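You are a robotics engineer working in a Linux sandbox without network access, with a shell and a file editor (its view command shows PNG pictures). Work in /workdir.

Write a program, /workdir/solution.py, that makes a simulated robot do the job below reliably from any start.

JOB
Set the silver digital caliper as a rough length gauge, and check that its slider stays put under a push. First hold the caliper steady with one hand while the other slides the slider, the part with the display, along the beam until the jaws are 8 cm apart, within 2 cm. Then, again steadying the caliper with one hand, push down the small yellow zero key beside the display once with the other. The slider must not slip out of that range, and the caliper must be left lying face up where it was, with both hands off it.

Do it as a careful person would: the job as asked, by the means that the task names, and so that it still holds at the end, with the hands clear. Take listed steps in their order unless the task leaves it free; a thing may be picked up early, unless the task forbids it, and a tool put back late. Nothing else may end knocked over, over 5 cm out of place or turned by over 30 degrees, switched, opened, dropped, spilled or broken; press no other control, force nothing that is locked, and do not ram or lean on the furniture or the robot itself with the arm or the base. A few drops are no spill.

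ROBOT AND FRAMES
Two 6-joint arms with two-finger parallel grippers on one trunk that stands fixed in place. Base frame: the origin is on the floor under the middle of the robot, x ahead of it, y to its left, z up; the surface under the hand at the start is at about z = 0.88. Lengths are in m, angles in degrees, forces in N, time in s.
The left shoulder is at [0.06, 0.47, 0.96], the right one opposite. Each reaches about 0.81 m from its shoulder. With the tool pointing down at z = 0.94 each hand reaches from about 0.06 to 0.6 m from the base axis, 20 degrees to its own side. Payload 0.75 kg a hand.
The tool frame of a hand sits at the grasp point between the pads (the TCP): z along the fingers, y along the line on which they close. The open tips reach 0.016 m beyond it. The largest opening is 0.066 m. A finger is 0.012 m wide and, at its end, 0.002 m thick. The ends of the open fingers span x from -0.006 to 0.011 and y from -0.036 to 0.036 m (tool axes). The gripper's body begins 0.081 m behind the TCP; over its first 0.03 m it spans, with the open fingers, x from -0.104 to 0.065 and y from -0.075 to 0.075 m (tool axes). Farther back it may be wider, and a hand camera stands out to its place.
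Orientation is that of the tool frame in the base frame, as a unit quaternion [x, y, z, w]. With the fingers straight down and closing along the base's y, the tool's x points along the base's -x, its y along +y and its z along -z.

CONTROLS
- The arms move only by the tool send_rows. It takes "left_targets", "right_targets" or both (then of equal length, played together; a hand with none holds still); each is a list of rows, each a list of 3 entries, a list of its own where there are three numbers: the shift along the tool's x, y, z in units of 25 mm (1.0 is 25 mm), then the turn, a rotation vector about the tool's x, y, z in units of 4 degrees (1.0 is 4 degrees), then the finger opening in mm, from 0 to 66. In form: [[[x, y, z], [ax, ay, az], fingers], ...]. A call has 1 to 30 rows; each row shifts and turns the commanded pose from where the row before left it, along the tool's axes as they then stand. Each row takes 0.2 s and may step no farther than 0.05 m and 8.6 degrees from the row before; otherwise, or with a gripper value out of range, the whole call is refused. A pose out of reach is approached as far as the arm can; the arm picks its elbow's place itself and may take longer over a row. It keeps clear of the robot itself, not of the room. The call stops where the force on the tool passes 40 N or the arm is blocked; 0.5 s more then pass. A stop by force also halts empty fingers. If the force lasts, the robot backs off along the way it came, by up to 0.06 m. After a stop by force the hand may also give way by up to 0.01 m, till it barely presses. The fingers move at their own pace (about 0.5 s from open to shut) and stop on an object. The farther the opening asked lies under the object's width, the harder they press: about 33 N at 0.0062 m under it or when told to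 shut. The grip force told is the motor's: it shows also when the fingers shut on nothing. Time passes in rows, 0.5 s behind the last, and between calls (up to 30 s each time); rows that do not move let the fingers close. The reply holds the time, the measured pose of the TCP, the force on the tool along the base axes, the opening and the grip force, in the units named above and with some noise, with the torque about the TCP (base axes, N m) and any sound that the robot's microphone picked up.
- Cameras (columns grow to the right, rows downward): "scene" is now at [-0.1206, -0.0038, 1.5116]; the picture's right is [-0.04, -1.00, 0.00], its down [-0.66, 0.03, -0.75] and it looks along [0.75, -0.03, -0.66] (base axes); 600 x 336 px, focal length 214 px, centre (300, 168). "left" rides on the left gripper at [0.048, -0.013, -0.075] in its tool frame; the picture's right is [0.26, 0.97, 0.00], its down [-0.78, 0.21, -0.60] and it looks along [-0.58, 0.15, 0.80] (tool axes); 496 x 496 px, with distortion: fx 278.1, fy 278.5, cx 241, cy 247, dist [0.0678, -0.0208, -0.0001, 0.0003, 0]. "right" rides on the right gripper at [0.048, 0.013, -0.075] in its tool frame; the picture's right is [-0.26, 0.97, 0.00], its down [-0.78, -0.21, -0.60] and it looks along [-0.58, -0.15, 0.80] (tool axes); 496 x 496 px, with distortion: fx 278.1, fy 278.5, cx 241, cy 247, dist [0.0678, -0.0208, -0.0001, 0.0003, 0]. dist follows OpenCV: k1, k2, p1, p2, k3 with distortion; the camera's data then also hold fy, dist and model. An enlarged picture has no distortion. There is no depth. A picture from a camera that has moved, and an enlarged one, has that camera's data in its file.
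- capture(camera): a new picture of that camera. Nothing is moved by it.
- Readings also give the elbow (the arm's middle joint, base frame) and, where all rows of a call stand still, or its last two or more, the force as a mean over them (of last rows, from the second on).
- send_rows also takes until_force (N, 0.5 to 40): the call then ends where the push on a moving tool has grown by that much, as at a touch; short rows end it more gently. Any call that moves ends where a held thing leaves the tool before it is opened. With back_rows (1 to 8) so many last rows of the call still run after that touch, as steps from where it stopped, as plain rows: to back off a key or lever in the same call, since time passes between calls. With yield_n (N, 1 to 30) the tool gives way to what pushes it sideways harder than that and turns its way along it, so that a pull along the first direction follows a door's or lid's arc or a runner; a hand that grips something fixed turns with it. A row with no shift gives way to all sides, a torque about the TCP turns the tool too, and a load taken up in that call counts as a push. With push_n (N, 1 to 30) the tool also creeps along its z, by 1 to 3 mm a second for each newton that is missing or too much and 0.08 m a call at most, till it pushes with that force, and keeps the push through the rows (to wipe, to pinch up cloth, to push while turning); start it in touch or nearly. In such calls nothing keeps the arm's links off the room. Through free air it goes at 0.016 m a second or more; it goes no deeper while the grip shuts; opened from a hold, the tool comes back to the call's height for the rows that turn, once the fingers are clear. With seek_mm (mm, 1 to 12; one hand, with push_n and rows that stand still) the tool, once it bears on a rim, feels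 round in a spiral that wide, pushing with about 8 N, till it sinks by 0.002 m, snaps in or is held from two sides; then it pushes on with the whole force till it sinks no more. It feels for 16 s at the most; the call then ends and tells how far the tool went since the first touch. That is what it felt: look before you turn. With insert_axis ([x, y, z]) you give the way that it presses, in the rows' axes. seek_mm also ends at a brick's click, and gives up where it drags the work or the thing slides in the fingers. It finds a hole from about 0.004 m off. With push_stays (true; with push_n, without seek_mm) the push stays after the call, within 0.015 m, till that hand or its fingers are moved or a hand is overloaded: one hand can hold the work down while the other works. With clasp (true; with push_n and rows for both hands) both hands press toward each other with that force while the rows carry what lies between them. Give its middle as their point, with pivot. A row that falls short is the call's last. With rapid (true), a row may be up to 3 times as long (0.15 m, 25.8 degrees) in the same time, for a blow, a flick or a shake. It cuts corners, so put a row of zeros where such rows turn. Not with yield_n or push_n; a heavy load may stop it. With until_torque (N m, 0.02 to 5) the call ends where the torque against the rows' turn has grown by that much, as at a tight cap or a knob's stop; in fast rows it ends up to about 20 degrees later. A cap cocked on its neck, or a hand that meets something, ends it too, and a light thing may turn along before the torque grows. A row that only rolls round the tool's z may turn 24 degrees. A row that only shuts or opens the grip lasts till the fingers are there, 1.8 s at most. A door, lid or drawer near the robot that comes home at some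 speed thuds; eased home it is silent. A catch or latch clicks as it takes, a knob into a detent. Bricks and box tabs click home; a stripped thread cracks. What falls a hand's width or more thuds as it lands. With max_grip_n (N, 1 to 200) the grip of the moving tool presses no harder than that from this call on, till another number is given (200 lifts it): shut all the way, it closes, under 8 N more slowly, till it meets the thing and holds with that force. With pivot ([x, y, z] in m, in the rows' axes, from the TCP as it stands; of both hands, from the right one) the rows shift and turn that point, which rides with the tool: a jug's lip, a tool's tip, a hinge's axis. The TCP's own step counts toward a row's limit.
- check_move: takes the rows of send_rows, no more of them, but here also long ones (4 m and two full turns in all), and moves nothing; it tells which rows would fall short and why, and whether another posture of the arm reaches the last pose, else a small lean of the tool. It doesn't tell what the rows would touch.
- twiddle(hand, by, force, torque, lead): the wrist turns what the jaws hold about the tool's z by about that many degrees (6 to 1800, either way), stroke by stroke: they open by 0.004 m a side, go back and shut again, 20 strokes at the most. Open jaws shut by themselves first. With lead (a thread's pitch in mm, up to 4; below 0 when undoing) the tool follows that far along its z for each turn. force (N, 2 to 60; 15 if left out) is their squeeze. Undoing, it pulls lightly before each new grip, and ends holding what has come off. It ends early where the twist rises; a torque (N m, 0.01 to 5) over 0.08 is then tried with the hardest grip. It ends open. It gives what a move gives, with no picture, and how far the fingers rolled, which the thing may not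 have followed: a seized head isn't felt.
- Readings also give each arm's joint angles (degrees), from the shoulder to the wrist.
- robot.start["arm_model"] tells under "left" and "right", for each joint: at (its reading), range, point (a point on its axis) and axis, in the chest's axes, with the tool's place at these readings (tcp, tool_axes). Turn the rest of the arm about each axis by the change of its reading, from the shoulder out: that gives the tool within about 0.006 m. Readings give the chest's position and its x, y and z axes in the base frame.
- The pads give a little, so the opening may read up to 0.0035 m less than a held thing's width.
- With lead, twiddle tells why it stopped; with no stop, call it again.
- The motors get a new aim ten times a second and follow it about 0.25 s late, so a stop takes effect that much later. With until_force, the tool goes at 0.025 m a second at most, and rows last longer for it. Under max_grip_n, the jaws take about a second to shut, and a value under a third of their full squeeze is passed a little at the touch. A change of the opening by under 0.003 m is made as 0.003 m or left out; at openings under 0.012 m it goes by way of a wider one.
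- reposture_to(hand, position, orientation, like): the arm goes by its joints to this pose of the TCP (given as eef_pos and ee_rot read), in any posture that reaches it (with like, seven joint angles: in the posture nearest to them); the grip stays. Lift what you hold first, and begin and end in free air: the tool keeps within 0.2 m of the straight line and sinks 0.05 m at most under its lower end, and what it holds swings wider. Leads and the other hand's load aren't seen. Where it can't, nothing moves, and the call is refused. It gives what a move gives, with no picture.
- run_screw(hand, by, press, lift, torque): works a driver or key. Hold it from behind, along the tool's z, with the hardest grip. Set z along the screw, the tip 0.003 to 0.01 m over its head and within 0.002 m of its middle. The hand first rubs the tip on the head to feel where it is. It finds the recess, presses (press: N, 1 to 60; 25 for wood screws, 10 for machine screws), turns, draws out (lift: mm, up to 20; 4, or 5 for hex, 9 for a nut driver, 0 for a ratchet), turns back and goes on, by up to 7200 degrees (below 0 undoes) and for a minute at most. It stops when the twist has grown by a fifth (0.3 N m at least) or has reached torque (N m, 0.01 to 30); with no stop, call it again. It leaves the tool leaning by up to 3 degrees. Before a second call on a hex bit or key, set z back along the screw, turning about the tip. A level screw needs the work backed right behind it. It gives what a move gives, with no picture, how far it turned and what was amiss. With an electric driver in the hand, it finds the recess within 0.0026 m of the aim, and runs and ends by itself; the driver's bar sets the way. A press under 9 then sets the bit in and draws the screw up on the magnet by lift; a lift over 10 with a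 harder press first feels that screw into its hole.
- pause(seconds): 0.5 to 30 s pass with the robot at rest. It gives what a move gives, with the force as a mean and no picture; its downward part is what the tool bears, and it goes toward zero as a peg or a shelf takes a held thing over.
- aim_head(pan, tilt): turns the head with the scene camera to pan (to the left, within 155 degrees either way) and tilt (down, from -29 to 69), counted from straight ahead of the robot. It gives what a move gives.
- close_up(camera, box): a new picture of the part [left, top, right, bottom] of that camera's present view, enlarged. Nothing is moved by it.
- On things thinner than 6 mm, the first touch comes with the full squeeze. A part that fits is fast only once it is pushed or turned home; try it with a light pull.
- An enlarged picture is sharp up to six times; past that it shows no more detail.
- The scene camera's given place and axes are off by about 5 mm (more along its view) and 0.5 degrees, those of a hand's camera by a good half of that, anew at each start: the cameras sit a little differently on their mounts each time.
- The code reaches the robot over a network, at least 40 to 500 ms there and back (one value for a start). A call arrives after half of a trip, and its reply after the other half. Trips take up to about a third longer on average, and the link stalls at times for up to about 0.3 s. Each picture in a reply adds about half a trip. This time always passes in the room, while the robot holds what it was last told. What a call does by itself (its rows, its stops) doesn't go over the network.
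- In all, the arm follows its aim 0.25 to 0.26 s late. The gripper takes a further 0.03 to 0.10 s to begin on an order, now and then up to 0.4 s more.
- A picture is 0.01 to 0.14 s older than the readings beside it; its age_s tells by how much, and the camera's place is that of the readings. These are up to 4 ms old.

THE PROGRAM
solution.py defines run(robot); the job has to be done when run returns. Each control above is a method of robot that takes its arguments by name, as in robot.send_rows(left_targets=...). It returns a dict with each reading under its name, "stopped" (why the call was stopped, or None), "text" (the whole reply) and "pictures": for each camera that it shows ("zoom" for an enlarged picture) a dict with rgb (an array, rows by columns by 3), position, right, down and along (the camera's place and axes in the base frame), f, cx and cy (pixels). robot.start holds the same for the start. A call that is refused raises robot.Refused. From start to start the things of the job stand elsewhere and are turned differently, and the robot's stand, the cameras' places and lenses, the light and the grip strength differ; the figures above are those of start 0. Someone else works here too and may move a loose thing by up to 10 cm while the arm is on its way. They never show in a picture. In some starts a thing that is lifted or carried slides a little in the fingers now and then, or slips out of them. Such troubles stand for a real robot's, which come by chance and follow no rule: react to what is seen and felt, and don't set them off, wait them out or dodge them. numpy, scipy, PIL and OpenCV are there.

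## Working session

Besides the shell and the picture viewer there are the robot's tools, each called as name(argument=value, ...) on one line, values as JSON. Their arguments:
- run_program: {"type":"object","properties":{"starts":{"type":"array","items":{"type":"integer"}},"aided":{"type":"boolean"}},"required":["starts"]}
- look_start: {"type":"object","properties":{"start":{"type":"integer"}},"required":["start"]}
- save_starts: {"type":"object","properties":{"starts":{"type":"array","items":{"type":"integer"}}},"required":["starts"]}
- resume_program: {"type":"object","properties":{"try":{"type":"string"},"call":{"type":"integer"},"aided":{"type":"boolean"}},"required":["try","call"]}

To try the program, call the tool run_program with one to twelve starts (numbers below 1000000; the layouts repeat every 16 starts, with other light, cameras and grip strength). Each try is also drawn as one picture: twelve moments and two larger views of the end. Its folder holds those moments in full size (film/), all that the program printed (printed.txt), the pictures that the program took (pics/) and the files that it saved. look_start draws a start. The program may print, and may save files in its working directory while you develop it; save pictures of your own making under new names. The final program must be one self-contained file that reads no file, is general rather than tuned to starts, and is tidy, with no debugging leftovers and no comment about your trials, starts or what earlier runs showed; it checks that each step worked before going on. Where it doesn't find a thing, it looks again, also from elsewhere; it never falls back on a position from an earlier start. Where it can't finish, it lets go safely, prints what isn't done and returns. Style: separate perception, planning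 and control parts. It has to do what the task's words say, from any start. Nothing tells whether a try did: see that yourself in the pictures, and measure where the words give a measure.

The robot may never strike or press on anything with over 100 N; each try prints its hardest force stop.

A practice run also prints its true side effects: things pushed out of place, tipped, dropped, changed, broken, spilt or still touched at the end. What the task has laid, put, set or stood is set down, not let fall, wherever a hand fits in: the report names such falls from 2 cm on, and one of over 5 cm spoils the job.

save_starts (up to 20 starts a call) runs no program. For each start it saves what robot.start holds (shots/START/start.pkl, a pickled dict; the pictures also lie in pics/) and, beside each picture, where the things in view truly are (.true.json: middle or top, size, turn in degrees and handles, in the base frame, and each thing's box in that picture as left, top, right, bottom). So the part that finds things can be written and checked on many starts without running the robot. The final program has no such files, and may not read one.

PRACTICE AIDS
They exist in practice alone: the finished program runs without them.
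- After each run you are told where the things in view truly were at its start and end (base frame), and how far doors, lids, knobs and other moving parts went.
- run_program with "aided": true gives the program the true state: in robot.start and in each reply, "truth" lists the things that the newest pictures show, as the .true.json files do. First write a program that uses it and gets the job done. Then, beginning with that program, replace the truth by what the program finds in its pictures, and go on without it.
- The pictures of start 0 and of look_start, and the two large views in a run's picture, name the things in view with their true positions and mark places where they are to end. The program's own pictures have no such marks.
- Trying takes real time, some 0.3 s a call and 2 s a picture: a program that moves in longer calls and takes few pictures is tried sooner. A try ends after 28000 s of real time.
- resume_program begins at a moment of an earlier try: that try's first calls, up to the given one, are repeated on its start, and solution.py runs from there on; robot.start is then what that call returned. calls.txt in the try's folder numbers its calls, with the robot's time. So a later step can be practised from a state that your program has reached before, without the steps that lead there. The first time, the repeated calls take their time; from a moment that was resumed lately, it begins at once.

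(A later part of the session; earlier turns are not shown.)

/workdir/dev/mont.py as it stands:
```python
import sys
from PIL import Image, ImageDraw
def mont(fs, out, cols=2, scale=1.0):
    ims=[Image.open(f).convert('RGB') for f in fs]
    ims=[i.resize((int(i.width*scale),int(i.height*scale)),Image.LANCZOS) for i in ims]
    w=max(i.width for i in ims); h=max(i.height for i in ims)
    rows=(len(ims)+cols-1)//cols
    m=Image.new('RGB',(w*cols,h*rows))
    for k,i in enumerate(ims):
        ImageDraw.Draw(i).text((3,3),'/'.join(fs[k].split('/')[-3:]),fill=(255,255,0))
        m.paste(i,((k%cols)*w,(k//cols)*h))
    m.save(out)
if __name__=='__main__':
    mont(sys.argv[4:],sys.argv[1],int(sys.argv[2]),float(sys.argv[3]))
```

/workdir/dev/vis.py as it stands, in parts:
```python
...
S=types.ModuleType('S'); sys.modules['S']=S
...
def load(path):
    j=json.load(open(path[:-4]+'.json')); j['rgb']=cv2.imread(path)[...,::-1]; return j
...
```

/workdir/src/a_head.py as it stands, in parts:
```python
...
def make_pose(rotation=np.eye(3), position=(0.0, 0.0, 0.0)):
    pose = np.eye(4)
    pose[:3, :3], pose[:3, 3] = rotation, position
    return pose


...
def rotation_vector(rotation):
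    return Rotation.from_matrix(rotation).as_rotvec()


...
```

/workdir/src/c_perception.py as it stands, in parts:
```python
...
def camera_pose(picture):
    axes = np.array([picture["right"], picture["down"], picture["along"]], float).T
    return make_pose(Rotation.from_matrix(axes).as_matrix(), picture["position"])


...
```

```bash
cd /workdir/runs/008_start0; cat dev.log; python ../../dev/mont.py ../../m1.png 5 0.75 ov_*.jpg
```

```text
  NEWKEY left_mean force [9.86, -9.38, 9.93]
  NEWKEY right_mean force [-3.37, -6.08, -5.33]
  NEWKEY left joints allow a turn about the tool's z of [210.0, -130.0]
3s c1 l tip [ 259.9  310.5 1106.9] err [-1.8  0.6  2.9] 1.0 F [ 9.7 -9.9 10.6] w 66.1  
  NEWKEY taken 
  NEWKEY left_mean force [7.74, -7.56, 6.78]
  NEWKEY right_mean force [8.27, 8.03, 8.35]
  NEWKEY right joints allow a turn about the tool's z of [130.0, -210.0]
8s c3 r tip [ 259.9 -312.6 1106.6] err [-1.8 -2.8  2.7] 1.3 F [8.4 7.6 8.4] w 66.1  
  NEWKEY taken 
== find_caliper
  NEWKEY taken 
  NEWKEY 7.32 times; it has an f, cx and cy of its own 
  LOOK01 head b240/240 h105/105 s278/281 t45/45 st [-0.1 -1.  -0.2 -0.   0.   0.  -0. ] gap -0.0 at [430.   16.4 885.5] yaw -90.6 slider=-0.0 zero=-0.0 power=-0.0
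PLAN right [180. -25.  -0.] 0.3 [ 90. -12. -20.] 0.4
== take_hold
  NEWKEY left_mean force [5.06, -4.76, 2.95]
  NEWKEY right_mean force [-13.27, -11.21, -2.38]
  NEWKEY right joints allow a turn about the tool's z of [50.0, -290.0]
19s c8 r tip [214.4  -2.9  98.8] err [-1.4 -2.8  2.1] 0.7 F [ 11.3 -13.   -2.3] w 66.1  
  NEWKEY taken 
  LOOK02 hand b171/171 h0/0 s0/0 t48/48 st [ 0.4  0.4 -1.2 -0.4  0.1  0.8  0. ] gap -0.0 tip [216.5  -1.8  92.2] was [215.3  -4.7  98. ] slider=-0.0 zero=-0.0 power=-0.0
  NEWKEY left_mean force [4.75, -4.0, 2.12]
  NEWKEY right_mean force [2.2, 1.07, 5.88]
  NEWKEY right joints allow a turn about the tool's z of [50.0, -290.0]
23s c10 r tip [217.    1.1  36.5] err [-0.2  1.1 -0.1] 0.2 F [-2.1  3.1  5.5] w 36.1  
  NEWKEY taken 
  LOOK03 hand b188/188 h0/0 s0/0 t67/67 st [-0.3 -0.1 -0.3  0.2 -0.5 -0.3  0. ] gap -0.0 tip [216.4  -2.1  36.6] was [217.9  -1.4  35.7] slider=-0.0 zero=-0.0 power=-0.0
  NEWKEY left_mean force [4.06, -3.57, 1.38]
  NEWKEY right_mean force [2.39, 0.51, 6.11]
  NEWKEY right joints allow a turn about the tool's z of [50.0, -290.0]
26s c12 r tip [216.8  -0.2  11. ] err [-0.9 -0.3  2.2] 0.5 F [-1.3  2.4  7.2] w 36.1  
  NEWKEY taken 
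  LOOK04 hand b195/195 h0/0 s0/0 t83/83 st [-0.1  0.  -0.1  0.2 -0.3 -0.2  0. ] gap -0.0 tip [216.7  -3.3  10.6] was [217.7  -2.6   9.9] slider=-0.0 zero=-0.0 power=-0.0
  NEWKEY left_mean force [3.83, -3.01, 1.75]
  NEWKEY right_mean force [-1.09, -0.6, 5.06]
  NEWKEY right joints allow a turn about the tool's z of [50.0, -290.0]
29s c14 r tip [216.6  -1.6   2.8] err [-1.3 -1.6 -0.9] 0.3 F [ 2.2 -2.1  4.7] w 36.1  
  NEWKEY left_mean force [3.12, -2.84, 2.03]
  NEWKEY right_mean force [7.13, 5.78, 1.1]
  NEWKEY right joints allow a turn about the tool's z of [50.0, -290.0]
31s c15 r tip [216.7  -1.    2.5] err [-1.2 -1.  -1.2] 0.1 F [-6.3  8.  -0.4] w 36.1  
  NEWKEY left_mean force [3.21, -2.88, 1.7]
  NEWKEY right_mean force [6.32, 5.97, 0.01]
  NEWKEY right joints allow a turn about the tool's z of [50.0, -290.0]
32s c16 r tip [217.8  -0.2   2.3] err [-0.1 -0.2 -1.4] 0.2 F [-6.3  6.7 -0.3] w 36.1  
  NEWKEY left_mean force [2.97, -2.96, 1.66]
  NEWKEY right_mean force [5.54, 4.94, -1.08]
  NEWKEY right joints allow a turn about the tool's z of [50.0, -290.0]
34s c17 r tip [218.1  -0.1   2.3] err [ 0.2 -0.2 -1.4] 0.2 F [-6.3  5.6 -1.5] w 36.1  
  NEWKEY left_mean force [2.97, -2.91, 1.25]
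  NEWKEY right_mean force [-7.12, -4.28, -5.18]
  NEWKEY right joints allow a turn about the tool's z of [50.0, -290.0]
36s c18 r tip [218.6   1.5   3.9] err [0.8 1.6 0.2] 0.2 F [ 4.3 -7.3 -5.2] w 36.1  
  NEWKEY left_mean force [2.89, -2.49, 1.34]
  NEWKEY right_mean force [12.25, 7.68, 0.62]
  NEWKEY right joints allow a turn about the tool's z of [50.0, -290.0]
38s c19 r tip [216.5  -0.5   3.7] err [-1.3 -0.5 -0. ] 0.2 F [-8.4 12.   0.4] w 36.1  
  NEWKEY left_mean force [2.78, -2.6, 1.12]
  NEWKEY right_mean force [1.38, 0.75, 10.59]
  NEWKEY right joints allow a turn about the tool's z of [50.0, -290.0]
40s c20 r tip [217.   -1.6  -3.1] err [-1.  -1.5  0.2] 0.5 F [-2.3  1.7 11.9] w 35.6 push 3.0 
  NEWKEY taken 
  LOOK05 hand b201/201 h0/0 s0/0 t95/95 st [ 0.2  0.  -0.1  0.1 -0.1 -0.2  0. ] gap -0.0 tip [217.5  -4.3  -3.2] was [217.8  -4.1  -3.8] slider=-0.0 zero=-0.0 power=-0.0
  NEWKEY left_mean force [2.58, -2.03, 0.96]
  NEWKEY right_mean force [-5.21, -3.99, 6.57]
  NEWKEY right joints allow a turn about the tool's z of [50.0, -290.0]
  NEWKEY taken 
  LOOK06 hand b139/139 h0/0 s0/0 t0/0 st [ 0.   0.1 -0.4 -0.7  0.   0.1  0. ] gap -0.0 tip [218.7   0.   -3.3] was [218.7  -2.   -3.1] slider=0.0 zero=-0.0 power=-0.0
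  NEWKEY taken 
  NEWKEY 7.32 times; it has an f, cx and cy of its own 
  LOOK07 head b210/225 h105/105 s280/281 t4/41 st [-0.1 -0.9 -0.3 -0.1 -0.1  0.3 -0. ] gap -0.1 at [428.6  16.1 886.4] yaw -91.3 slider=0.0 zero=-0.0 power=-0.0
== survey
  NEWKEY left joints allow a turn about the tool's z of [80.0, -260.0]
  NEWKEY left_mean force [-12.51, 10.23, -1.25]
  NEWKEY right_mean force [-3.16, -2.58, 7.35]
  NEWKEY left joints allow a turn about the tool's z of [20.0, -320.0]
57s c27 l tip [12.8 -1.5 71.5] err [ 2.7 -1.5  1.5] 0.5 F [-10.6 -13.5  -1.4] w 66.1  
  NEWKEY left_mean force [-11.19, 9.2, -1.16]
  NEWKEY right_mean force [-3.0, -2.29, 7.39]
  NEWKEY left joints allow a turn about the tool's z of [20.0, -320.0]
  NEWKEY taken 
  LOOK08 hand b108/109 h62/62 s275/275 t38/38 st [ 0.9 -1.1 -1.2  0.2 -0.2 -0.2  0.4] gap 0.1 tip [10.6 -1.6 73.5] was [11.8  0.1 72. ] slider=0.1 zero=-0.0 power=-0.0 lock=0.0
== push_slider
  NEWKEY left_mean force [15.95, -13.65, 0.1]
  NEWKEY right_mean force [-2.49, -2.4, 7.36]
  NEWKEY left joints allow a turn about the tool's z of [20.0, -320.0]
62s c30 l tip [-8.1 -3.1 35.2] err [ 1.4 -0.9 -7.8] 0.9 F [12.9 14.9  0.2] w 66.1  
  NEWKEY taken 
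  LOOK09 hand b110/110 h132/132 s289/291 t12/12 st [ 0.  -0.1 -0.3 -0.1 -0.2  0.3  0.2] gap 0.2 tip [-10.   -1.7  34.3] was [-9.5 -1.9 35.2] slider=0.1 zero=-0.0 power=-0.0 lock=0.0
  NEWKEY left_mean force [12.5, -10.89, -2.16]
  NEWKEY right_mean force [-2.5, -2.15, 7.86]
  NEWKEY left joints allow a turn about the tool's z of [20.0, -320.0]
  NEWKEY left_mean force [2.67, -3.04, 6.88]
  NEWKEY right_mean force [-2.03, -1.77, 7.55]
  NEWKEY left joints allow a turn about the tool's z of [20.0, -330.0]
67s c33 l tip [-8.8 -1.5 18.7] err [0.  0.5 0.7] 0.1 F [2.9 3.5 7.7] w 0.0  
  NEWKEY taken 
  LOOK10 hand b95/95 h26/26 s148/148 t0/0 st [-0.2 -0.1 -0.  -0.2  0.  -0.  -0.1] gap 0.2 tip [-10.5  -0.   18.3] was [-10.5  -0.6  18.3] slider=0.1 zero=-0.0 power=-0.0 lock=0.0
  NEWKEY left_mean force [2.93, -2.47, 7.12]
  NEWKEY right_mean force [-1.93, -1.69, 8.41]
  NEWKEY left joints allow a turn about the tool's z of [20.0, -330.0]
70s c35 l tip [-9.4 -1.8  2.1] err [-0.8  0.2 -0.9] 0.1 F [2.4 3.7 7.1] w 0.0  
  NEWKEY left_mean force [-13.47, 11.48, -1.25]
  NEWKEY right_mean force [-1.67, -1.92, 7.83]
  NEWKEY left joints allow a turn about the tool's z of [20.0, -330.0]
72s c36 l tip [-9.3 -2.9  1.3] err [-0.6 -0.8 -1.7] 0.3 F [-11.8 -14.5  -1.6] w 0.0  
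  NEWKEY left_mean force [-0.18, -0.66, -7.62]
  NEWKEY right_mean force [-2.07, -1.74, 8.03]
  NEWKEY left joints allow a turn about the tool's z of [20.0, -330.0]
73s c37 l tip [-7.7 -1.8  3.2] err [0.9 0.2 0.2] 0.2 F [ 0.1 -1.7 -8.2] w 0.0  
  NEWKEY taken 
  LOOK11 hand b66/66 h0/0 s149/156 t0/0 st [ 0.1  0.  -0.1 -0.  -0.1  0.1  0. ] gap 0.2 tip [-9.2 -0.5  2.8] was [-8.8 -0.6  3.3] slider=0.1 zero=-0.0 power=-0.0 lock=0.0
  NEWKEY left_mean force [-14.09, 14.55, -0.73]
  NEWKEY right_mean force [-1.56, -1.26, 8.08]
  NEWKEY left joints allow a turn about the tool's z of [20.0, -320.0]
76s c39 l tip [ 4.3 -1.4  1. ] err [-2.1  0.6 -2.1] 0.2 F [-12.6 -14.8  -1.9] w 0.0 push 1.0 
  NEWKEY taken 
  LOOK12 hand b66/66 h0/0 s132/144 t0/0 st [ 0.  -0.  -0.   0.1 -0.1  0.2  0. ] gap 3.1 tip [ 3.1 -0.5  0.5] was [ 3.2 -0.   1.2] slider=3.6 zero=-0.0 power=-0.0 lock=0.0
  NEWKEY left_mean force [-14.01, 14.9, -1.41]
  NEWKEY right_mean force [-1.01, -1.37, 8.26]
  NEWKEY left joints allow a turn about the tool's z of [20.0, -320.0]
79s c41 l tip [20.3 -1.9  1.6] err [-1.1  0.1 -1.9] 0.5 F [-14.9 -13.9  -2.5] w 0.0 push 1.9 
  NEWKEY taken 
  LOOK13 hand b67/67 h0/0 s137/144 t0/0 st [ 0.   0.   0.1 -0.1 -0.   0.1  0. ] gap 19.0 tip [19.2 -0.2  0.8] was [19.3 -0.5  1. ] slider=19.4 zero=-0.0 power=-0.0 lock=0.0
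  NEWKEY left_mean force [-13.83, 16.31, -2.17]
  NEWKEY right_mean force [-1.24, -1.66, 8.35]
  NEWKEY left joints allow a turn about the tool's z of [20.0, -320.0]
82s c43 l tip [36.7 -1.6  2.7] err [ 0.2  0.5 -0.9] 0.3 F [-15.5 -14.1  -1.4] w 0.0 push 2.4 
  NEWKEY taken 
  LOOK14 hand b70/70 h42/42 s133/138 t0/0 st [-0.1 -0.3  0.  -0.1 -0.2 -0.  -0.3] gap 34.8 tip [34.5  0.1  2.3] was [35.2 -0.2  2.2] slider=35.6 zero=-0.0 power=-0.0 lock=0.0
  NEWKEY left_mean force [-11.9, 15.76, -0.05]
  NEWKEY right_mean force [-1.3, -1.51, 8.65]
  NEWKEY left joints allow a turn about the tool's z of [30.0, -320.0]
85s c45 l tip [48.5 -1.4  2. ] err [-2.9  0.6 -1.6] 0.4 F [-15.1 -11.7  -0.6] w 0.0 push 2.3 
  NEWKEY taken 
  LOOK15 hand b70/70 h83/83 s130/139 t0/0 st [-0.1 -0.   0.1 -0.1 -0.2  0.1 -0.3] gap 46.7 tip [46.8  0.1  1.2] was [47.3 -0.3  1.6] slider=48.2 zero=-0.0 power=-0.0 lock=0.0
  NEWKEY left_mean force [-13.84, 18.53, -2.15]
  NEWKEY right_mean force [-1.14, -1.83, 8.38]
  NEWKEY left joints allow a turn about the tool's z of [30.0, -320.0]
89s c47 l tip [67.4 -2.   3.3] err [ 1.  -0.1 -0.6] 0.2 F [-18.7 -14.8  -2.7] w 0.0 push 3.5 
  NEWKEY taken 
  LOOK16 hand b102/108 h128/147 s140/150 t36/42 st [ 0.  -0.1  0.  -0.1 -0.  -0.2  0.4] gap 66.9 tip [66.  -0.5  3.3] was [66.1 -0.8  2.6] slider=67.2 zero=-0.0 power=-0.0 lock=0.0
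  NEWKEY left_mean force [-14.43, 19.46, -2.19]
  NEWKEY right_mean force [-0.73, -1.29, 8.22]
  NEWKEY left joints allow a turn about the tool's z of [30.0, -310.0]
92s c49 l tip [81.3 -0.9  3. ] err [-0.1  1.1 -0.8] 0.3 F [-19.3 -14.3  -2.6] w 0.0 push 3.1 
  NEWKEY taken 
  LOOK17 hand b97/105 h0/0 s124/137 t0/6 st [-0.2 -0.1  0.1  0.1 -0.1  0.   0.1] gap 80.2 tip [79.6  0.2  2.2] was [80.1  0.4  2.4] slider=81.0 zero=-0.0 power=-0.0 lock=0.0
  NEWKEY left_mean force [14.58, -16.49, -2.4]
  NEWKEY right_mean force [-0.66, -0.77, 8.26]
  NEWKEY left joints allow a turn about the tool's z of [30.0, -310.0]
94s c51 l tip [76.3 -1.1  4. ] err [ 1.5 -0.  -0.9] 0.3 F [15.5 13.5 -2. ] w 0.0  
  NEWKEY left_mean force [-0.93, 1.75, -9.3]
  NEWKEY right_mean force [-0.72, -1.12, 8.28]
  NEWKEY left joints allow a turn about the tool's z of [30.0, -310.0]
97s c52 l tip [73.6 -0.6 29.3] err [-1.5  0.5  0.3] 0.7 F [ -1.3  -2.6 -10.4] w 0.0  
== survey
  NEWKEY left_mean force [14.85, -13.93, 0.07]
  NEWKEY right_mean force [-0.84, -1.25, 8.22]
  NEWKEY left joints allow a turn about the tool's z of [20.0, -320.0]
99s c53 l tip [ 9.9 -1.5 71.5] err [-0.1 -1.5  1.5] 0.4 F [14.4 15.1  0.3] w 0.0  
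  NEWKEY left_mean force [15.18, -14.2, 1.24]
  NEWKEY right_mean force [-0.61, -1.04, 8.03]
  NEWKEY left joints allow a turn about the tool's z of [20.0, -320.0]
  NEWKEY taken 
  LOOK18 hand b137/137 h137/137 s245/248 t39/39 st [ 0.5  0.4  0.2  0.2  0.7 -0.1  0.2] gap 80.9 tip [10.  -2.1 71.2] was [ 7.6 -1.6 70.8] slider=81.3 zero=-0.0 lock=0.0 power=-0.0
== press_key
  NEWKEY left_mean force [-15.61, 19.99, -4.87]
  NEWKEY right_mean force [-0.48, -0.97, 7.76]
  NEWKEY left joints allow a turn about the tool's z of [30.0, -310.0]
107s c56 l tip [113.8 -10.9  47.3] err [-1.4  0.7 -2.3] 0.3 F [-19.5 -14.7  -4.9] w 66.1  
  NEWKEY taken 
  LOOK19 hand b123/123 h0/0 s358/363 t0/0 st [-0.6 -0.2  0.2 -0.2 -0.6 -0.2  0.1] gap 81.0 tip [110.5  -9.4  48. ] was [112.5  -9.7  47.5] slider=81.3 zero=-0.0 power=-0.0 lock=0.0
  NEWKEY left_mean force [-4.25, 6.4, 1.03]
  NEWKEY right_mean force [-0.33, -0.78, 8.1]
  NEWKEY left joints allow a turn about the tool's z of [30.0, -310.0]
  NEWKEY left_mean force [3.43, -3.94, 6.81]
  NEWKEY right_mean force [-0.49, -0.82, 8.1]
  NEWKEY left joints allow a turn about the tool's z of [30.0, -310.0]
113s c59 l tip [118.  -12.9  26. ] err [ 1.5 -1.4  2.4] 0.4 F [2.1 2.7 6.6] w 0.0  
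  NEWKEY left_mean force [1.58, -3.49, 5.85]
  NEWKEY right_mean force [-0.29, -0.84, 8.11]
  NEWKEY left joints allow a turn about the tool's z of [30.0, -310.0]
114s c60 l tip [116.1 -10.8  24. ] err [-0.2  0.7  0.4] 0.3 F [2.8 2.2 7.1] w 0.0  
  NEWKEY left_mean force [8.4, -11.04, -1.18]
  NEWKEY right_mean force [-0.36, -0.94, 7.82]
  NEWKEY left joints allow a turn about the tool's z of [30.0, -310.0]
116s c61 l tip [115.4 -11.1  21.9] err [-0.9  0.3 -1.7] 0.3 F [10.   7.6 -1.3] w 0.0  
  NEWKEY left_mean force [-3.74, 4.18, -8.66]
  NEWKEY right_mean force [-0.46, -0.98, 8.32]
  NEWKEY left joints allow a turn about the tool's z of [30.0, -310.0]
118s c62 l tip [116.  -11.4  23. ] err [-0.4  0.2 -0.6] 0.3 F [-3.3 -3.  -9. ] w 0.0  
  NEWKEY taken 
  LOOK20 hand b173/173 h0/0 s188/224 t0/0 st [-0.1 -0.2 -0.2 -0.2 -0.1  0.1  0. ] gap 81.0 tip [113.9  -9.6  22.9] was [114.2 -10.1  23.2] slider=81.4 zero=-0.0 power=-0.0 lock=0.0
  NEWKEY left_mean force [3.64, -3.71, 6.81]
  NEWKEY right_mean force [-0.16, -0.68, 7.93]
  NEWKEY left joints allow a turn about the tool's z of [30.0, -310.0]
120s c64 l tip [116.8 -11.2  15.3] err [0.  0.3 0.6] 0.3 F [3.5 4.4 7.2] w 0.0  
  NEWKEY taken 
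  LOOK21 hand b171/171 h0/0 s184/229 t0/0 st [-0.1 -0.  -0.  -0.2 -0.1  0.1  0. ] gap 81.0 tip [115.3  -9.8  15.1] was [115.6 -10.4  15.3] slider=81.4 zero=-0.0 power=-0.0 lock=0.0
  NEWKEY left_mean force [8.83, -9.79, -1.91]
  NEWKEY right_mean force [-0.28, -0.41, 8.33]
  NEWKEY left joints allow a turn about the tool's z of [30.0, -310.0]
123s c66 l tip [117.1 -11.7  14.8] err [ 0.3 -0.2  1.2] 0.3 F [13.  11.6 -0.8] w 0.0  
  NEWKEY left_mean force [15.47, -18.3, 0.9]
  NEWKEY right_mean force [-0.23, -0.73, 7.93]
  NEWKEY left joints allow a turn about the tool's z of [30.0, -310.0]
125s c67 l tip [117.8 -12.9  12.3] err [ 1.  -1.5 -1.3] 0.4 F [19.8 16.2  1.3] w 0.0  
  NEWKEY left_mean force [-4.3, 3.29, -8.85]
  NEWKEY right_mean force [-0.51, -0.56, 7.89]
  NEWKEY left joints allow a turn about the tool's z of [30.0, -310.0]
126s c68 l tip [116.7 -12.3  13.1] err [-0.1 -0.8 -0.5] 0.3 F [ -2.5  -3.3 -10. ] w 0.0  
  NEWKEY left_mean force [-14.68, 17.42, -2.03]
  NEWKEY right_mean force [0.15, -0.58, 8.01]
  NEWKEY left joints allow a turn about the tool's z of [30.0, -310.0]
128s c69 l tip [117.4 -10.6  13.2] err [ 0.5  0.9 -0.4] 0.3 F [-16.6 -15.8  -3.1] w 0.0  
  NEWKEY left_mean force [16.95, -19.0, 0.0]
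  NEWKEY right_mean force [-0.11, -0.9, 7.9]
  NEWKEY left joints allow a turn about the tool's z of [30.0, -310.0]
130s c70 l tip [115.  -11.8  10.7] err [-1.7 -0.2 -2.9] 0.6 F [19.2 17.1  0.7] w 0.0  
  NEWKEY left_mean force [-1.48, 1.54, -7.45]
  NEWKEY right_mean force [-0.11, -0.47, 7.92]
  NEWKEY left joints allow a turn about the tool's z of [30.0, -310.0]
132s c71 l tip [117.2 -11.7  13.7] err [ 0.4 -0.2  0.1] 0.2 F [-1.2 -2.1 -7.9] w 0.0  
  NEWKEY left_mean force [9.56, -10.85, 16.5]
  NEWKEY right_mean force [0.05, -0.38, 7.43]
  NEWKEY left joints allow a turn about the tool's z of [30.0, -310.0]
  NEWKEY heard click, click
  TEXT heard: click, click
135s c72 l tip [117.4 -11.9   8.6] err [ 0.4 -0.4  0. ] 0.2 F [10.6  9.4 16.3] w 0.0 push 7.0 
  NEWKEY taken 
  LOOK22 hand b176/176 h0/0 s198/247 t0/0 st [-0.1 -0.  -0.   0.1 -0.  -0.1  0. ] gap 81.0 tip [116.  -11.2   8.9] was [116.1 -10.7   8.8] slider=81.4 zero=1.0 power=-0.0 lock=0.0
  NEWKEY left_mean force [-1.2, 1.63, -9.66]
  NEWKEY right_mean force [-0.39, -0.93, 8.41]
  NEWKEY left joints allow a turn about the tool's z of [30.0, -310.0]
139s c74 l tip [115.5 -13.6  46.3] err [-0.2 -1.2 -2.4] 0.3 F [ -0.9  -1.1 -10.4] w 0.0  
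== survey
  NEWKEY left_mean force [16.27, -14.98, 2.46]
  NEWKEY right_mean force [-0.35, -0.98, 7.88]
  NEWKEY left joints allow a turn about the tool's z of [20.0, -320.0]
142s c75 l tip [10.7  1.2 74.5] err [0.6 1.  4.4] 0.8 F [15.1 16.3  3.6] w 0.0  
  NEWKEY left_mean force [8.26, -7.68, -1.72]
  NEWKEY right_mean force [-0.2, -0.63, 7.68]
  NEWKEY left joints allow a turn about the tool's z of [20.0, -320.0]
  NEWKEY taken 
  LOOK23 hand b136/136 h124/124 s240/241 t38/38 st [0.9 0.4 0.1 0.3 0.8 0.  0.2] gap 81.3 tip [10.9  0.6 74.4] was [ 8.3  1.4 74.1] slider=81.5 zero=-0.0 lock=0.0 power=-0.0
== let_go
  NEWKEY left_mean force [-0.69, 0.03, -9.6]
  NEWKEY right_mean force [-0.49, -0.7, 7.95]
  NEWKEY left joints allow a turn about the tool's z of [20.0, -320.0]
148s c78 l tip [ 10.7  -1.  124.4] err [ 0.6 -0.6  0.2] 0.4 F [  0.7  -0.9 -10.6] w 66.1  
  NEWKEY left joints allow a turn about the tool's z of [150.0, -190.0]
  NEWKEY left_mean force [11.92, -7.23, 8.04]
  NEWKEY right_mean force [-0.36, -0.52, 8.18]
  NEWKEY left joints allow a turn about the tool's z of [210.0, -130.0]
160s c80 l tip [-191.3 -185.5  209.5] err [-1.5 -1.6  4.7] 1.8 F [ 6.5 11.9  8.6] w 66.1  
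  NEWKEY left_mean force [10.52, -6.65, 6.68]
  NEWKEY right_mean force [-1.25, -1.1, 10.2]
  NEWKEY right joints allow a turn about the tool's z of [50.0, -290.0]
  NEWKEY left_mean force [8.06, -5.06, 4.28]
  NEWKEY right_mean force [0.78, 1.53, -8.94]
  NEWKEY right joints allow a turn about the tool's z of [50.0, -300.0]
166s c82 r tip [213.4   2.6  67. ] err [  0.    0.2 -10. ] 0.8 F [-0.8  0.4 -7.7] w 36.4  
  NEWKEY left_mean force [5.28, -3.66, 0.45]
  NEWKEY right_mean force [8.92, 8.21, 5.72]
  NEWKEY right joints allow a turn about the tool's z of [130.0, -210.0]
172s c83 r tip [ 432.1 -169.2  231.9] err [ 2.7 -1.1  6.6] 1.4 F [-8.5  7.9  4.9] w 66.1  
  NEWKEY taken 
  NEWKEY 7.32 times; it has an f, cx and cy of its own 
  LOOK24 head b234/234 h162/162 s324/326 t45/45 st [-2.  -0.5  0.3  0.   0.1 -0.3  0.1] gap 81.4 at [429.   16.7 886.5] yaw -90.6 slider=81.5 zero=-0.0 power=-0.0 lock=0.0
```

View /workdir/m1.png

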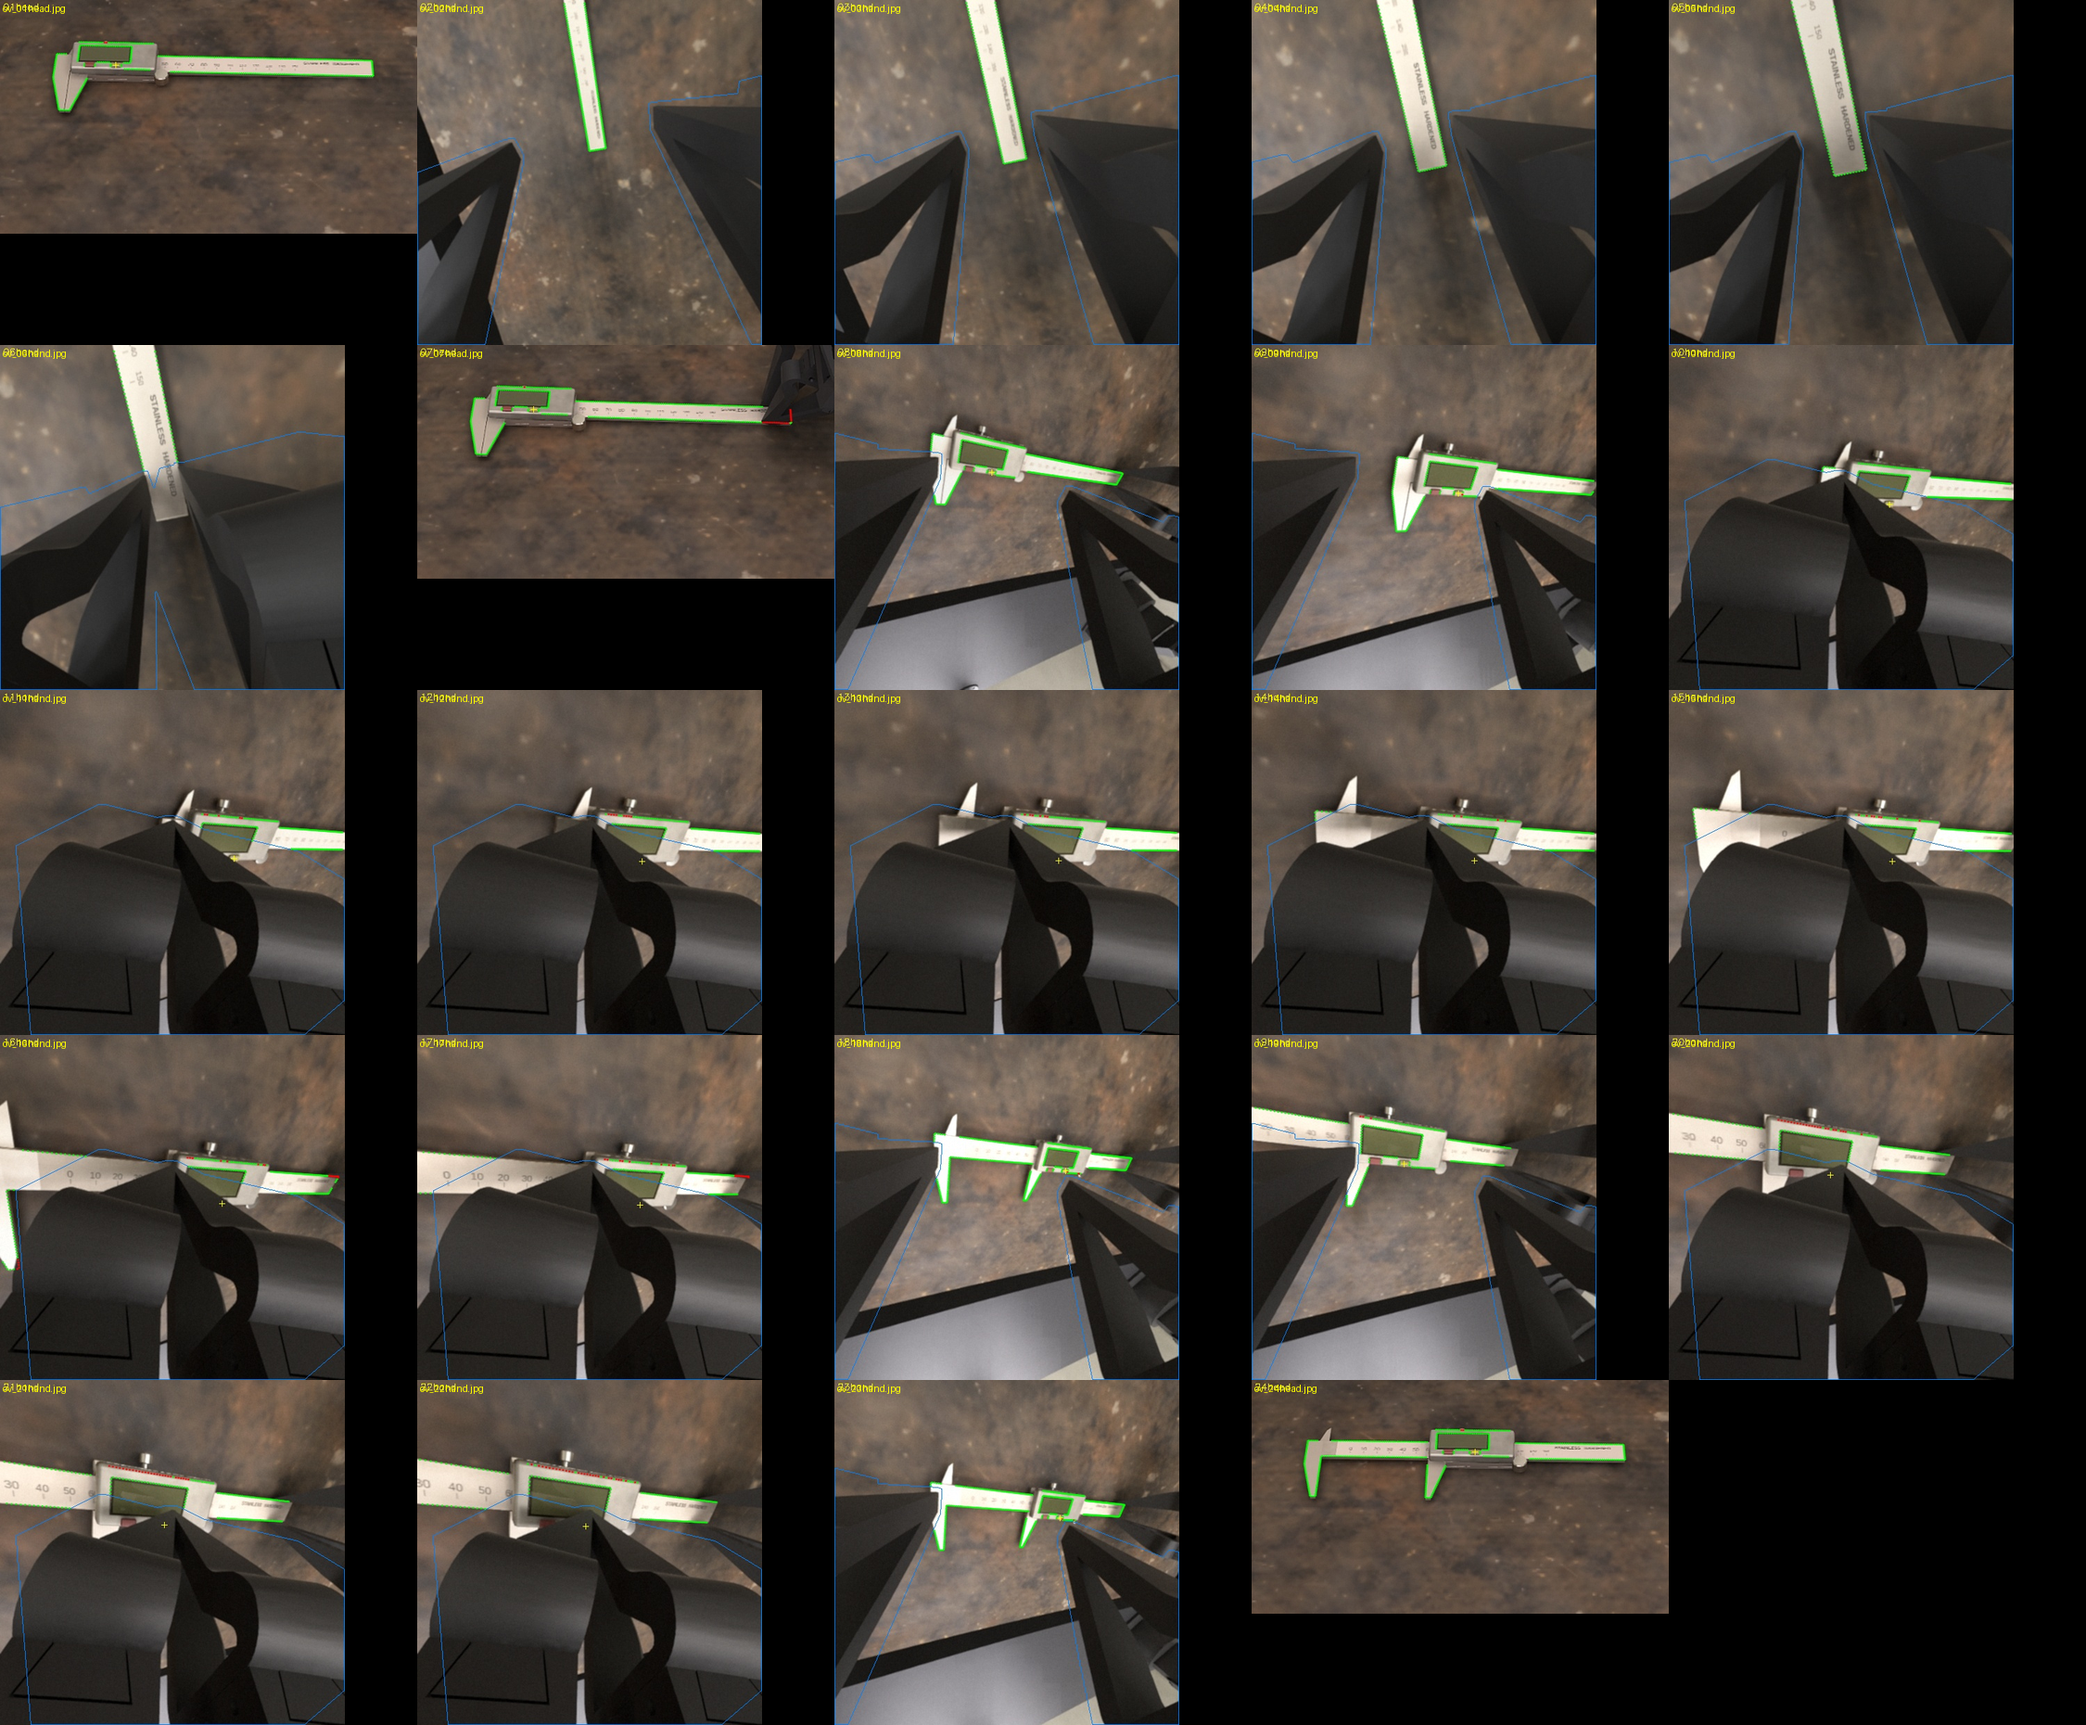

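View /workdir/runs/008_start0/film.png

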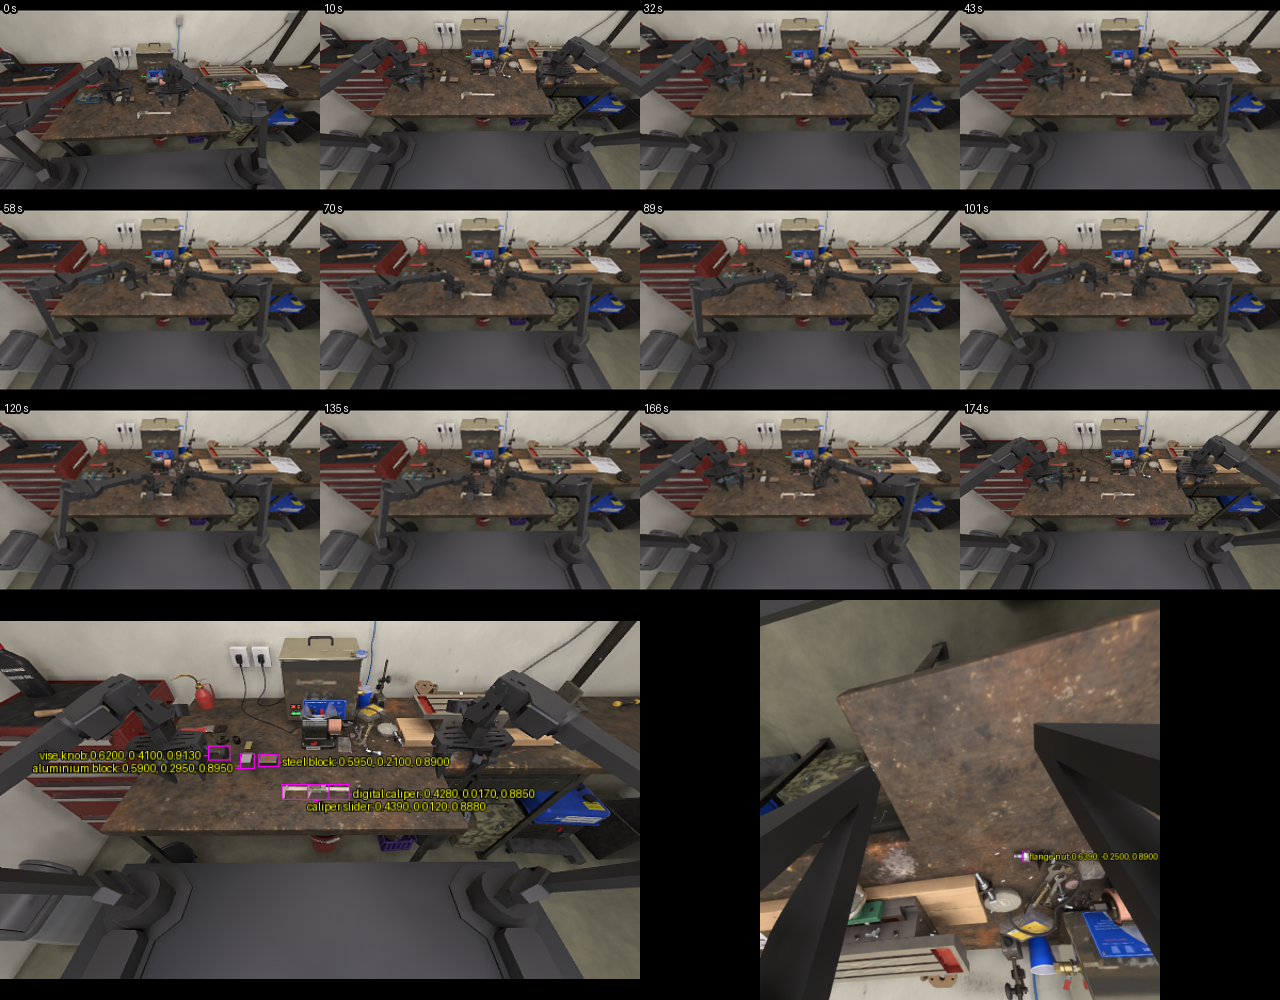

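```bash
cd /workdir/dev; cat > t_mount.py <<'E'
from vis import *
run=sys.argv[1]
C=pickle.load(open(f'/workdir/runs/{run}/calls.pkl','rb'))
last=None
for i,(name,k,out) in enumerate(C):
    if 'left_eef_pos' in out: last=out
    if name=='capture' and k['camera']!='scene':
        h=k['camera']; pic=json.load(open(f'/workdir/runs/{run}/pics/{i+1:03d}_{h}.json'))
        T=S.make_pose(S.Rotation.from_quat(last[h+'_ee_rot']).as_matrix(),last[h+'_eef_pos'])
        M=np.linalg.inv(T)@S.camera_pose(pic)
        print(i+1,h,M[:3,3]*1e3,np.degrees(S.rotation_vector(M[:3,:3])),out.get('taken'))
print(pic); print(C[71][2]['text']); print(C[71][2].keys()); print(len(C[71][1]['left_targets']),np.array([r[0] for r in C[71][1]['left_targets']])*25)
E
python t_mount.py 008_start0 | awk 'NR<10 || NR>20'
```

```text
2 left [ 47.83 -12.23 -74.72] [-31.32 -24.02  72.4 ] Traceback (most recent call last):
  File "/workdir/dev/t_mount.py", line 8, in <module>
    h=k['camera']; pic=json.load(open(f'/workdir/runs/{run}/pics/{i+1:03d}_{h}.json'))
                                 ~~~~^^^^^^^^^^^^^^^^^^^^^^^^^^^^^^^^^^^^^^^^^^^^^^^^
FileNotFoundError: [Errno 2] No such file or directory: '/workdir/runs/008_start0/pics/004_right.json'
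```

```bash
cd /workdir/dev; ls ../runs/008_start0/pics | grep png | tr '\n' ' '; sed -n '1,12p;68,78p' ../runs/008_start0/calls.txt | cut -c1-150
```

```text
000_left.png 000_right.png 000_scene.png 002_left.png 005_right.png 007_scene.png 008_zoom.png 011_right.png 013_right.png 016_right.png 026_right.png 029_right.png 030_scene.png 031_zoom.png 037_left.png 039_left.png 043_left.png 048_left.png 051_left.png 053_left.png 056_left.png 058_left.png 061_left.png 063_left.png 070_left.png 073_left.png 080_left.png 083_left.png 093_left.png 098_left.png 107_scene.png 108_zoom.png 1 2.9 s send_rows
2 3.3 s capture
3 7.9 s send_rows
4 8.3 s capture
5 10.1 s aim_head
6 10.4 s capture
7 11.9 s close_up
8 18.7 s send_rows
9 19.1 s capture
10 23.1 s send_rows
11 23.5 s capture
12 26.4 s send_rows
68 126.5 s send_rows
69 128.3 s send_rows
70 130.0 s send_rows
71 131.7 s send_rows
72 135.4 s send_rows
73 135.8 s capture
74 139.2 s send_rows
75 141.7 s send_rows
76 144.0 s send_rows
77 144.4 s capture
78 148.0 s send_rows
```

```bash
cd /workdir/dev; cat > t_mount.py <<'E'
from vis import *
run=sys.argv[1]
C=pickle.load(open(f'/workdir/runs/{run}/calls.pkl','rb'))
last=None; files={h:sorted(glob.glob(f'/workdir/runs/{run}/pics/*_{h}.json'))[1:] for h in S.HANDS}
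for i,(name,k,out) in enumerate(C):
    if 'left_eef_pos' in out: last=out
    if name=='capture' and k['camera']!='scene':
        h=k['camera']; pic=json.load(open(files[h].pop(0)))
        T=S.make_pose(S.Rotation.from_quat(last[h+'_ee_rot']).as_matrix(),last[h+'_eef_pos'])
        M=np.linalg.inv(T)@S.camera_pose(pic)
        print(i+1,h,M[:3,3]*1e3,np.degrees(S.rotation_vector(M[:3,:3])),out.get('taken'))
print(pic); print(C[71][2]['text'][-300:]); print(len(C[71][1]['left_targets']),np.array([r[0] for r in C[71][1]['left_targets']])*25)
E
python t_mount.py 008_start0
```

```text
2 left [ 47.83 -12.23 -74.72] [-31.32 -24.02  72.4 ] 
4 right [ 49.62  13.77 -73.74] [-25.71 -33.35 100.83] 
9 right [ 48.49  11.67 -73.41] [-25.67 -33.32 100.78] 
11 right [ 48.57  11.06 -73.37] [-25.78 -33.38 100.78] 
13 right [ 48.36  11.27 -73.23] [-25.72 -33.4  100.86] 
21 right [ 48.65  10.93 -73.41] [-25.76 -33.33 100.75] 
23 right [ 48.38  11.43 -73.69] [-25.57 -33.35 100.82] 
29 left [ 48.72 -13.09 -75.18] [-31.11 -23.89  72.47] 
31 left [ 48.76 -13.4  -74.82] [-31.15 -24.    72.49] 
34 left [ 48.38 -13.63 -74.52] [-31.15 -24.07  72.52] 
38 left [ 48.69 -13.2  -74.77] [-31.14 -23.94  72.44] 
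40 left [ 48.86 -13.   -74.93] [-31.07 -23.99  72.46] 
42 left [ 48.74 -13.12 -74.53] [-31.07 -23.87  72.48] 
44 left [ 48.9  -13.45 -74.87] [-31.13 -23.98  72.43] 
46 left [ 48.78 -13.16 -74.78] [-31.16 -24.06  72.42] 
48 left [ 48.87 -13.25 -74.95] [-31.13 -24.02  72.41] 
50 left [ 48.95 -13.29 -74.83] [-31.2  -24.04  72.46] 
55 left [ 48.8  -13.36 -74.99] [-31.14 -23.91  72.38] 
57 left [ 48.68 -13.02 -75.01] [-31.01 -24.03  72.45] 
63 left [ 48.66 -13.58 -75.12] [-31.05 -23.95  72.5 ] 
65 left [ 48.27 -13.04 -74.95] [-31.05 -23.99  72.45] 
73 left [ 48.68 -13.31 -74.97] [-31.13 -23.92  72.41] 
77 left [ 48.51 -13.14 -74.95] [-31.11 -24.01  72.47] 
{'position': [0.4701, 0.147, 1.0582], 'right': [0.071, -0.9257, 0.3717], 'down': [-0.9217, 0.0816, 0.379], 'along': [-0.3811, -0.3695, -0.8475], 'f': 278.1, 'cx': 241.0, 'cy': 247.0, 'fy': 278.5, 'dist': [0.0678, -0.0208, -0.0001, 0.0003, 0], 'model': 'radial', 'age_s': 0.081}
, 0.0, 84.1, 25.4, 53.2, 119.0]
right_elbow: [0.217, -0.3521, 1.1942]
left joints allow a turn about the tool's z of: [30.0, -310.0]
chest position: [-0.0002, 0.0001, 0.9599]
chest axes: [[1.0, 0.0, 0.0004], [0.0, 1.0, -0.0001], [-0.0004, 0.0001, 1.0]]
head pan, tilt: [0.1, 50.0]
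heard: click, click
14 [[-5.55 -5.7  11.82]
 [-5.53 -5.68 11.81]
 [-0.2  -0.22  0.34]
 [-0.57 -0.63  0.98]
 [-0.89 -0.98  1.52]
 [-1.13 -1.23  1.92]
 [-1.25 -1.36  2.12]
 [-1.25 -1.36  2.12]
 [-1.12 -1.23  1.91]
 [-0.89 -0.97  1.52]
 [-0.57 -0.62  0.98]
 [-0.2  -0.21  0.34]
 [ 0.    0.    0.  ]
 [ 0.    0.    0.  ]]
```

```bash
cd /workdir; cat > solution.py <<'E'
import numpy as np
def run(robot):
    def step(v, tag):
        r = robot.send_rows(left_targets=[[list(np.array(v)/25), [0,0,0], 0],[[0,0,0],[0,0,0],0]])
        t = robot.close_up(camera='left', box=[200,100,300,200]).get('truth', [])
        print(tag, round(r['left_eef_pos'][2]*1000,1), r['left_contact_force'][2], r.get('heard'), [x['now'] for x in t if 'zero' in x['name']])
    import pickle
    C = pickle.load(open('/workdir/runs/008_start0/calls.pkl','rb'))
    rows = C[71][1]['left_targets']
    r = robot.send_rows(left_targets=rows[:5]); print(r.get('heard'), r['left_eef_pos'])
    v = np.array(rows[6][0])*25/3; w = np.array(rows[6][1])/3
    for k in range(14):
        r = robot.send_rows(left_targets=[[list(v/25), list(w), 0]])
        t = robot.capture(camera='left').get('truth', [])
        print('dn', k, round(r['left_eef_pos'][2]*1000,1), r['left_contact_force'][2], r.get('heard'), [x['now'] for x in t if 'zero' in x['name']])
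    for k in range(14):
        r = robot.send_rows(left_targets=[[list(-3.5*v/25), list(-3.5*w), 0]])
        print('up', k, round(r['left_eef_pos'][2]*1000,1), r['left_contact_force'][2], r.get('heard'))
E
```

```text
(no output)
```

resume_program(try="008_start0", call=71, aided=true)

```text
start 0: the program ran to its end; ended at 173 s after 43 calls; force stops 0; side effects: caliper is still touched; picture: runs/009_start0/film.png
truly, at the start (base frame, m): digital caliper middle [0.429, 0.016, 0.884], turned -91.0 degrees; caliper slider middle [0.441, 0.093, 0.889], slid to -0.0 (shut 0.0, open 0.15); caliper power key middle [0.432, 0.11, 0.897], slid to -0.0 (shut 0.0, open 0.001); steel block middle [0.595, 0.21, 0.89], turned -90.0 degrees; aluminium block middle [0.59, 0.295, 0.895], turned -90.0 degrees; vise knob middle [0.62, 0.41, 0.913], turned to -0.0 degrees (shut 0.0, open 360.0)
truly, at the end (base frame, m): digital caliper middle [0.428, 0.016, 0.886], turned -91.0 degrees; caliper slider middle [0.439, 0.011, 0.889], slid to 0.0817 (shut 0.0, open 0.15); caliper power key middle [0.43, 0.028, 0.897], slid to -0.0 (shut 0.0, open 0.001); caliper lock screw middle [0.46, 0.019, 0.886], turned to 0.0 degrees (shut 0.0, open 180.0); small plastic bag middle [0.706, -0.109, 0.883]; small bench grinder middle [0.742, -0.004, 0.93], turned -90.0 degrees; pink grinding wheel middle [0.771, -0.071, 0.94], turned to -0.0 degrees (shut 0.0, open 360.0); spanner middle [0.778, -0.216, 0.884], turned -22.0 degrees; spanner middle [0.796, -0.189, 0.884], turned -14.0 degrees; large plastic bag middle [0.802, 0.005, 0.959]; long-nose pliers middle [0.816, -0.233, 0.893], turned -22.0 degrees; brass block middle [0.68, 0.305, 0.892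], turned -90.0 degrees; black rubber hose middle [0.844, -0.208, 0.898]; tin lid middle [0.808, -0.316, 0.893], turned -90.0 degrees; vise knob middle [0.62, 0.41, 0.913], turned to -0.0 degrees (shut 0.0, open 360.0)
truly, parts that move: caliper slider slides from 0 (shut) to 150 (open) mm: -0 at the start, -0 to 81.7 on the way, 81.7 at the end; caliper power key slides from 0 (shut) to 1 (open) mm: -0 at the start, -0 to -0 on the way, -0 at the end; vise knob turns from 0 (shut) to 360 (open) degrees: -0 at the start, -0 to -0 on the way, -0 at the end; short bolt's clamp plate slides from 0 (shut) to 66 (open) mm: 11 at the start, 11 to 11 on the way, 11 at the end; grinder switch turns from -12 (shut) to 12 (open) degrees: -12 at the start, -12 to -12 on the way, -12 at the end; pink grinding wheel turns from 0 (shut) to 360 (open) degrees: -0 at the start, -0 to -0 on the way, -0 at the end; caliper lock screw turns from 0 (shut) to 180 (open) degrees: 0 at the start, 0 to 0 on the way, 0 at the end
None [0.4256, 0.0082, 0.9148]
dn 0 913.9 7.5 None []
dn 1 911.6 1.5 click []
dn 2 911.6 0.9 None []
dn 3 911.4 4.0 None []
dn 4 911.2 7.1 None []
dn 5 911.1 9.0 None []
dn 6 910.8 10.0 None []
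dn 7 911.0 9.4 None []
dn 8 910.9 9.6 None []
dn 9 910.9 12.1 None []
dn 10 910.7 15.3 None []
dn 11 910.9 7.1 None []
dn 12 910.9 9.7 None []
dn 13 910.9 12.4 None []
up 0 910.9 4.8 None
up 1 911.1 8.0 None
up 2 911.5 5.9 None
up 3 911.4 1.4 None
up 4 911.5 1.4 None
up 5 911.6 0.1 None
up 6 912.1 -3.7 None
up 7 914.2 -2.0 None
up 8 915.1 -3.8 None
up 9 917.0 -3.8 None
up 10 919.0 -5.3 None
up 11 920.0 -6.3 None
up 12 921.9 -3.4 None
up 13 924.4 -7.1 None
```

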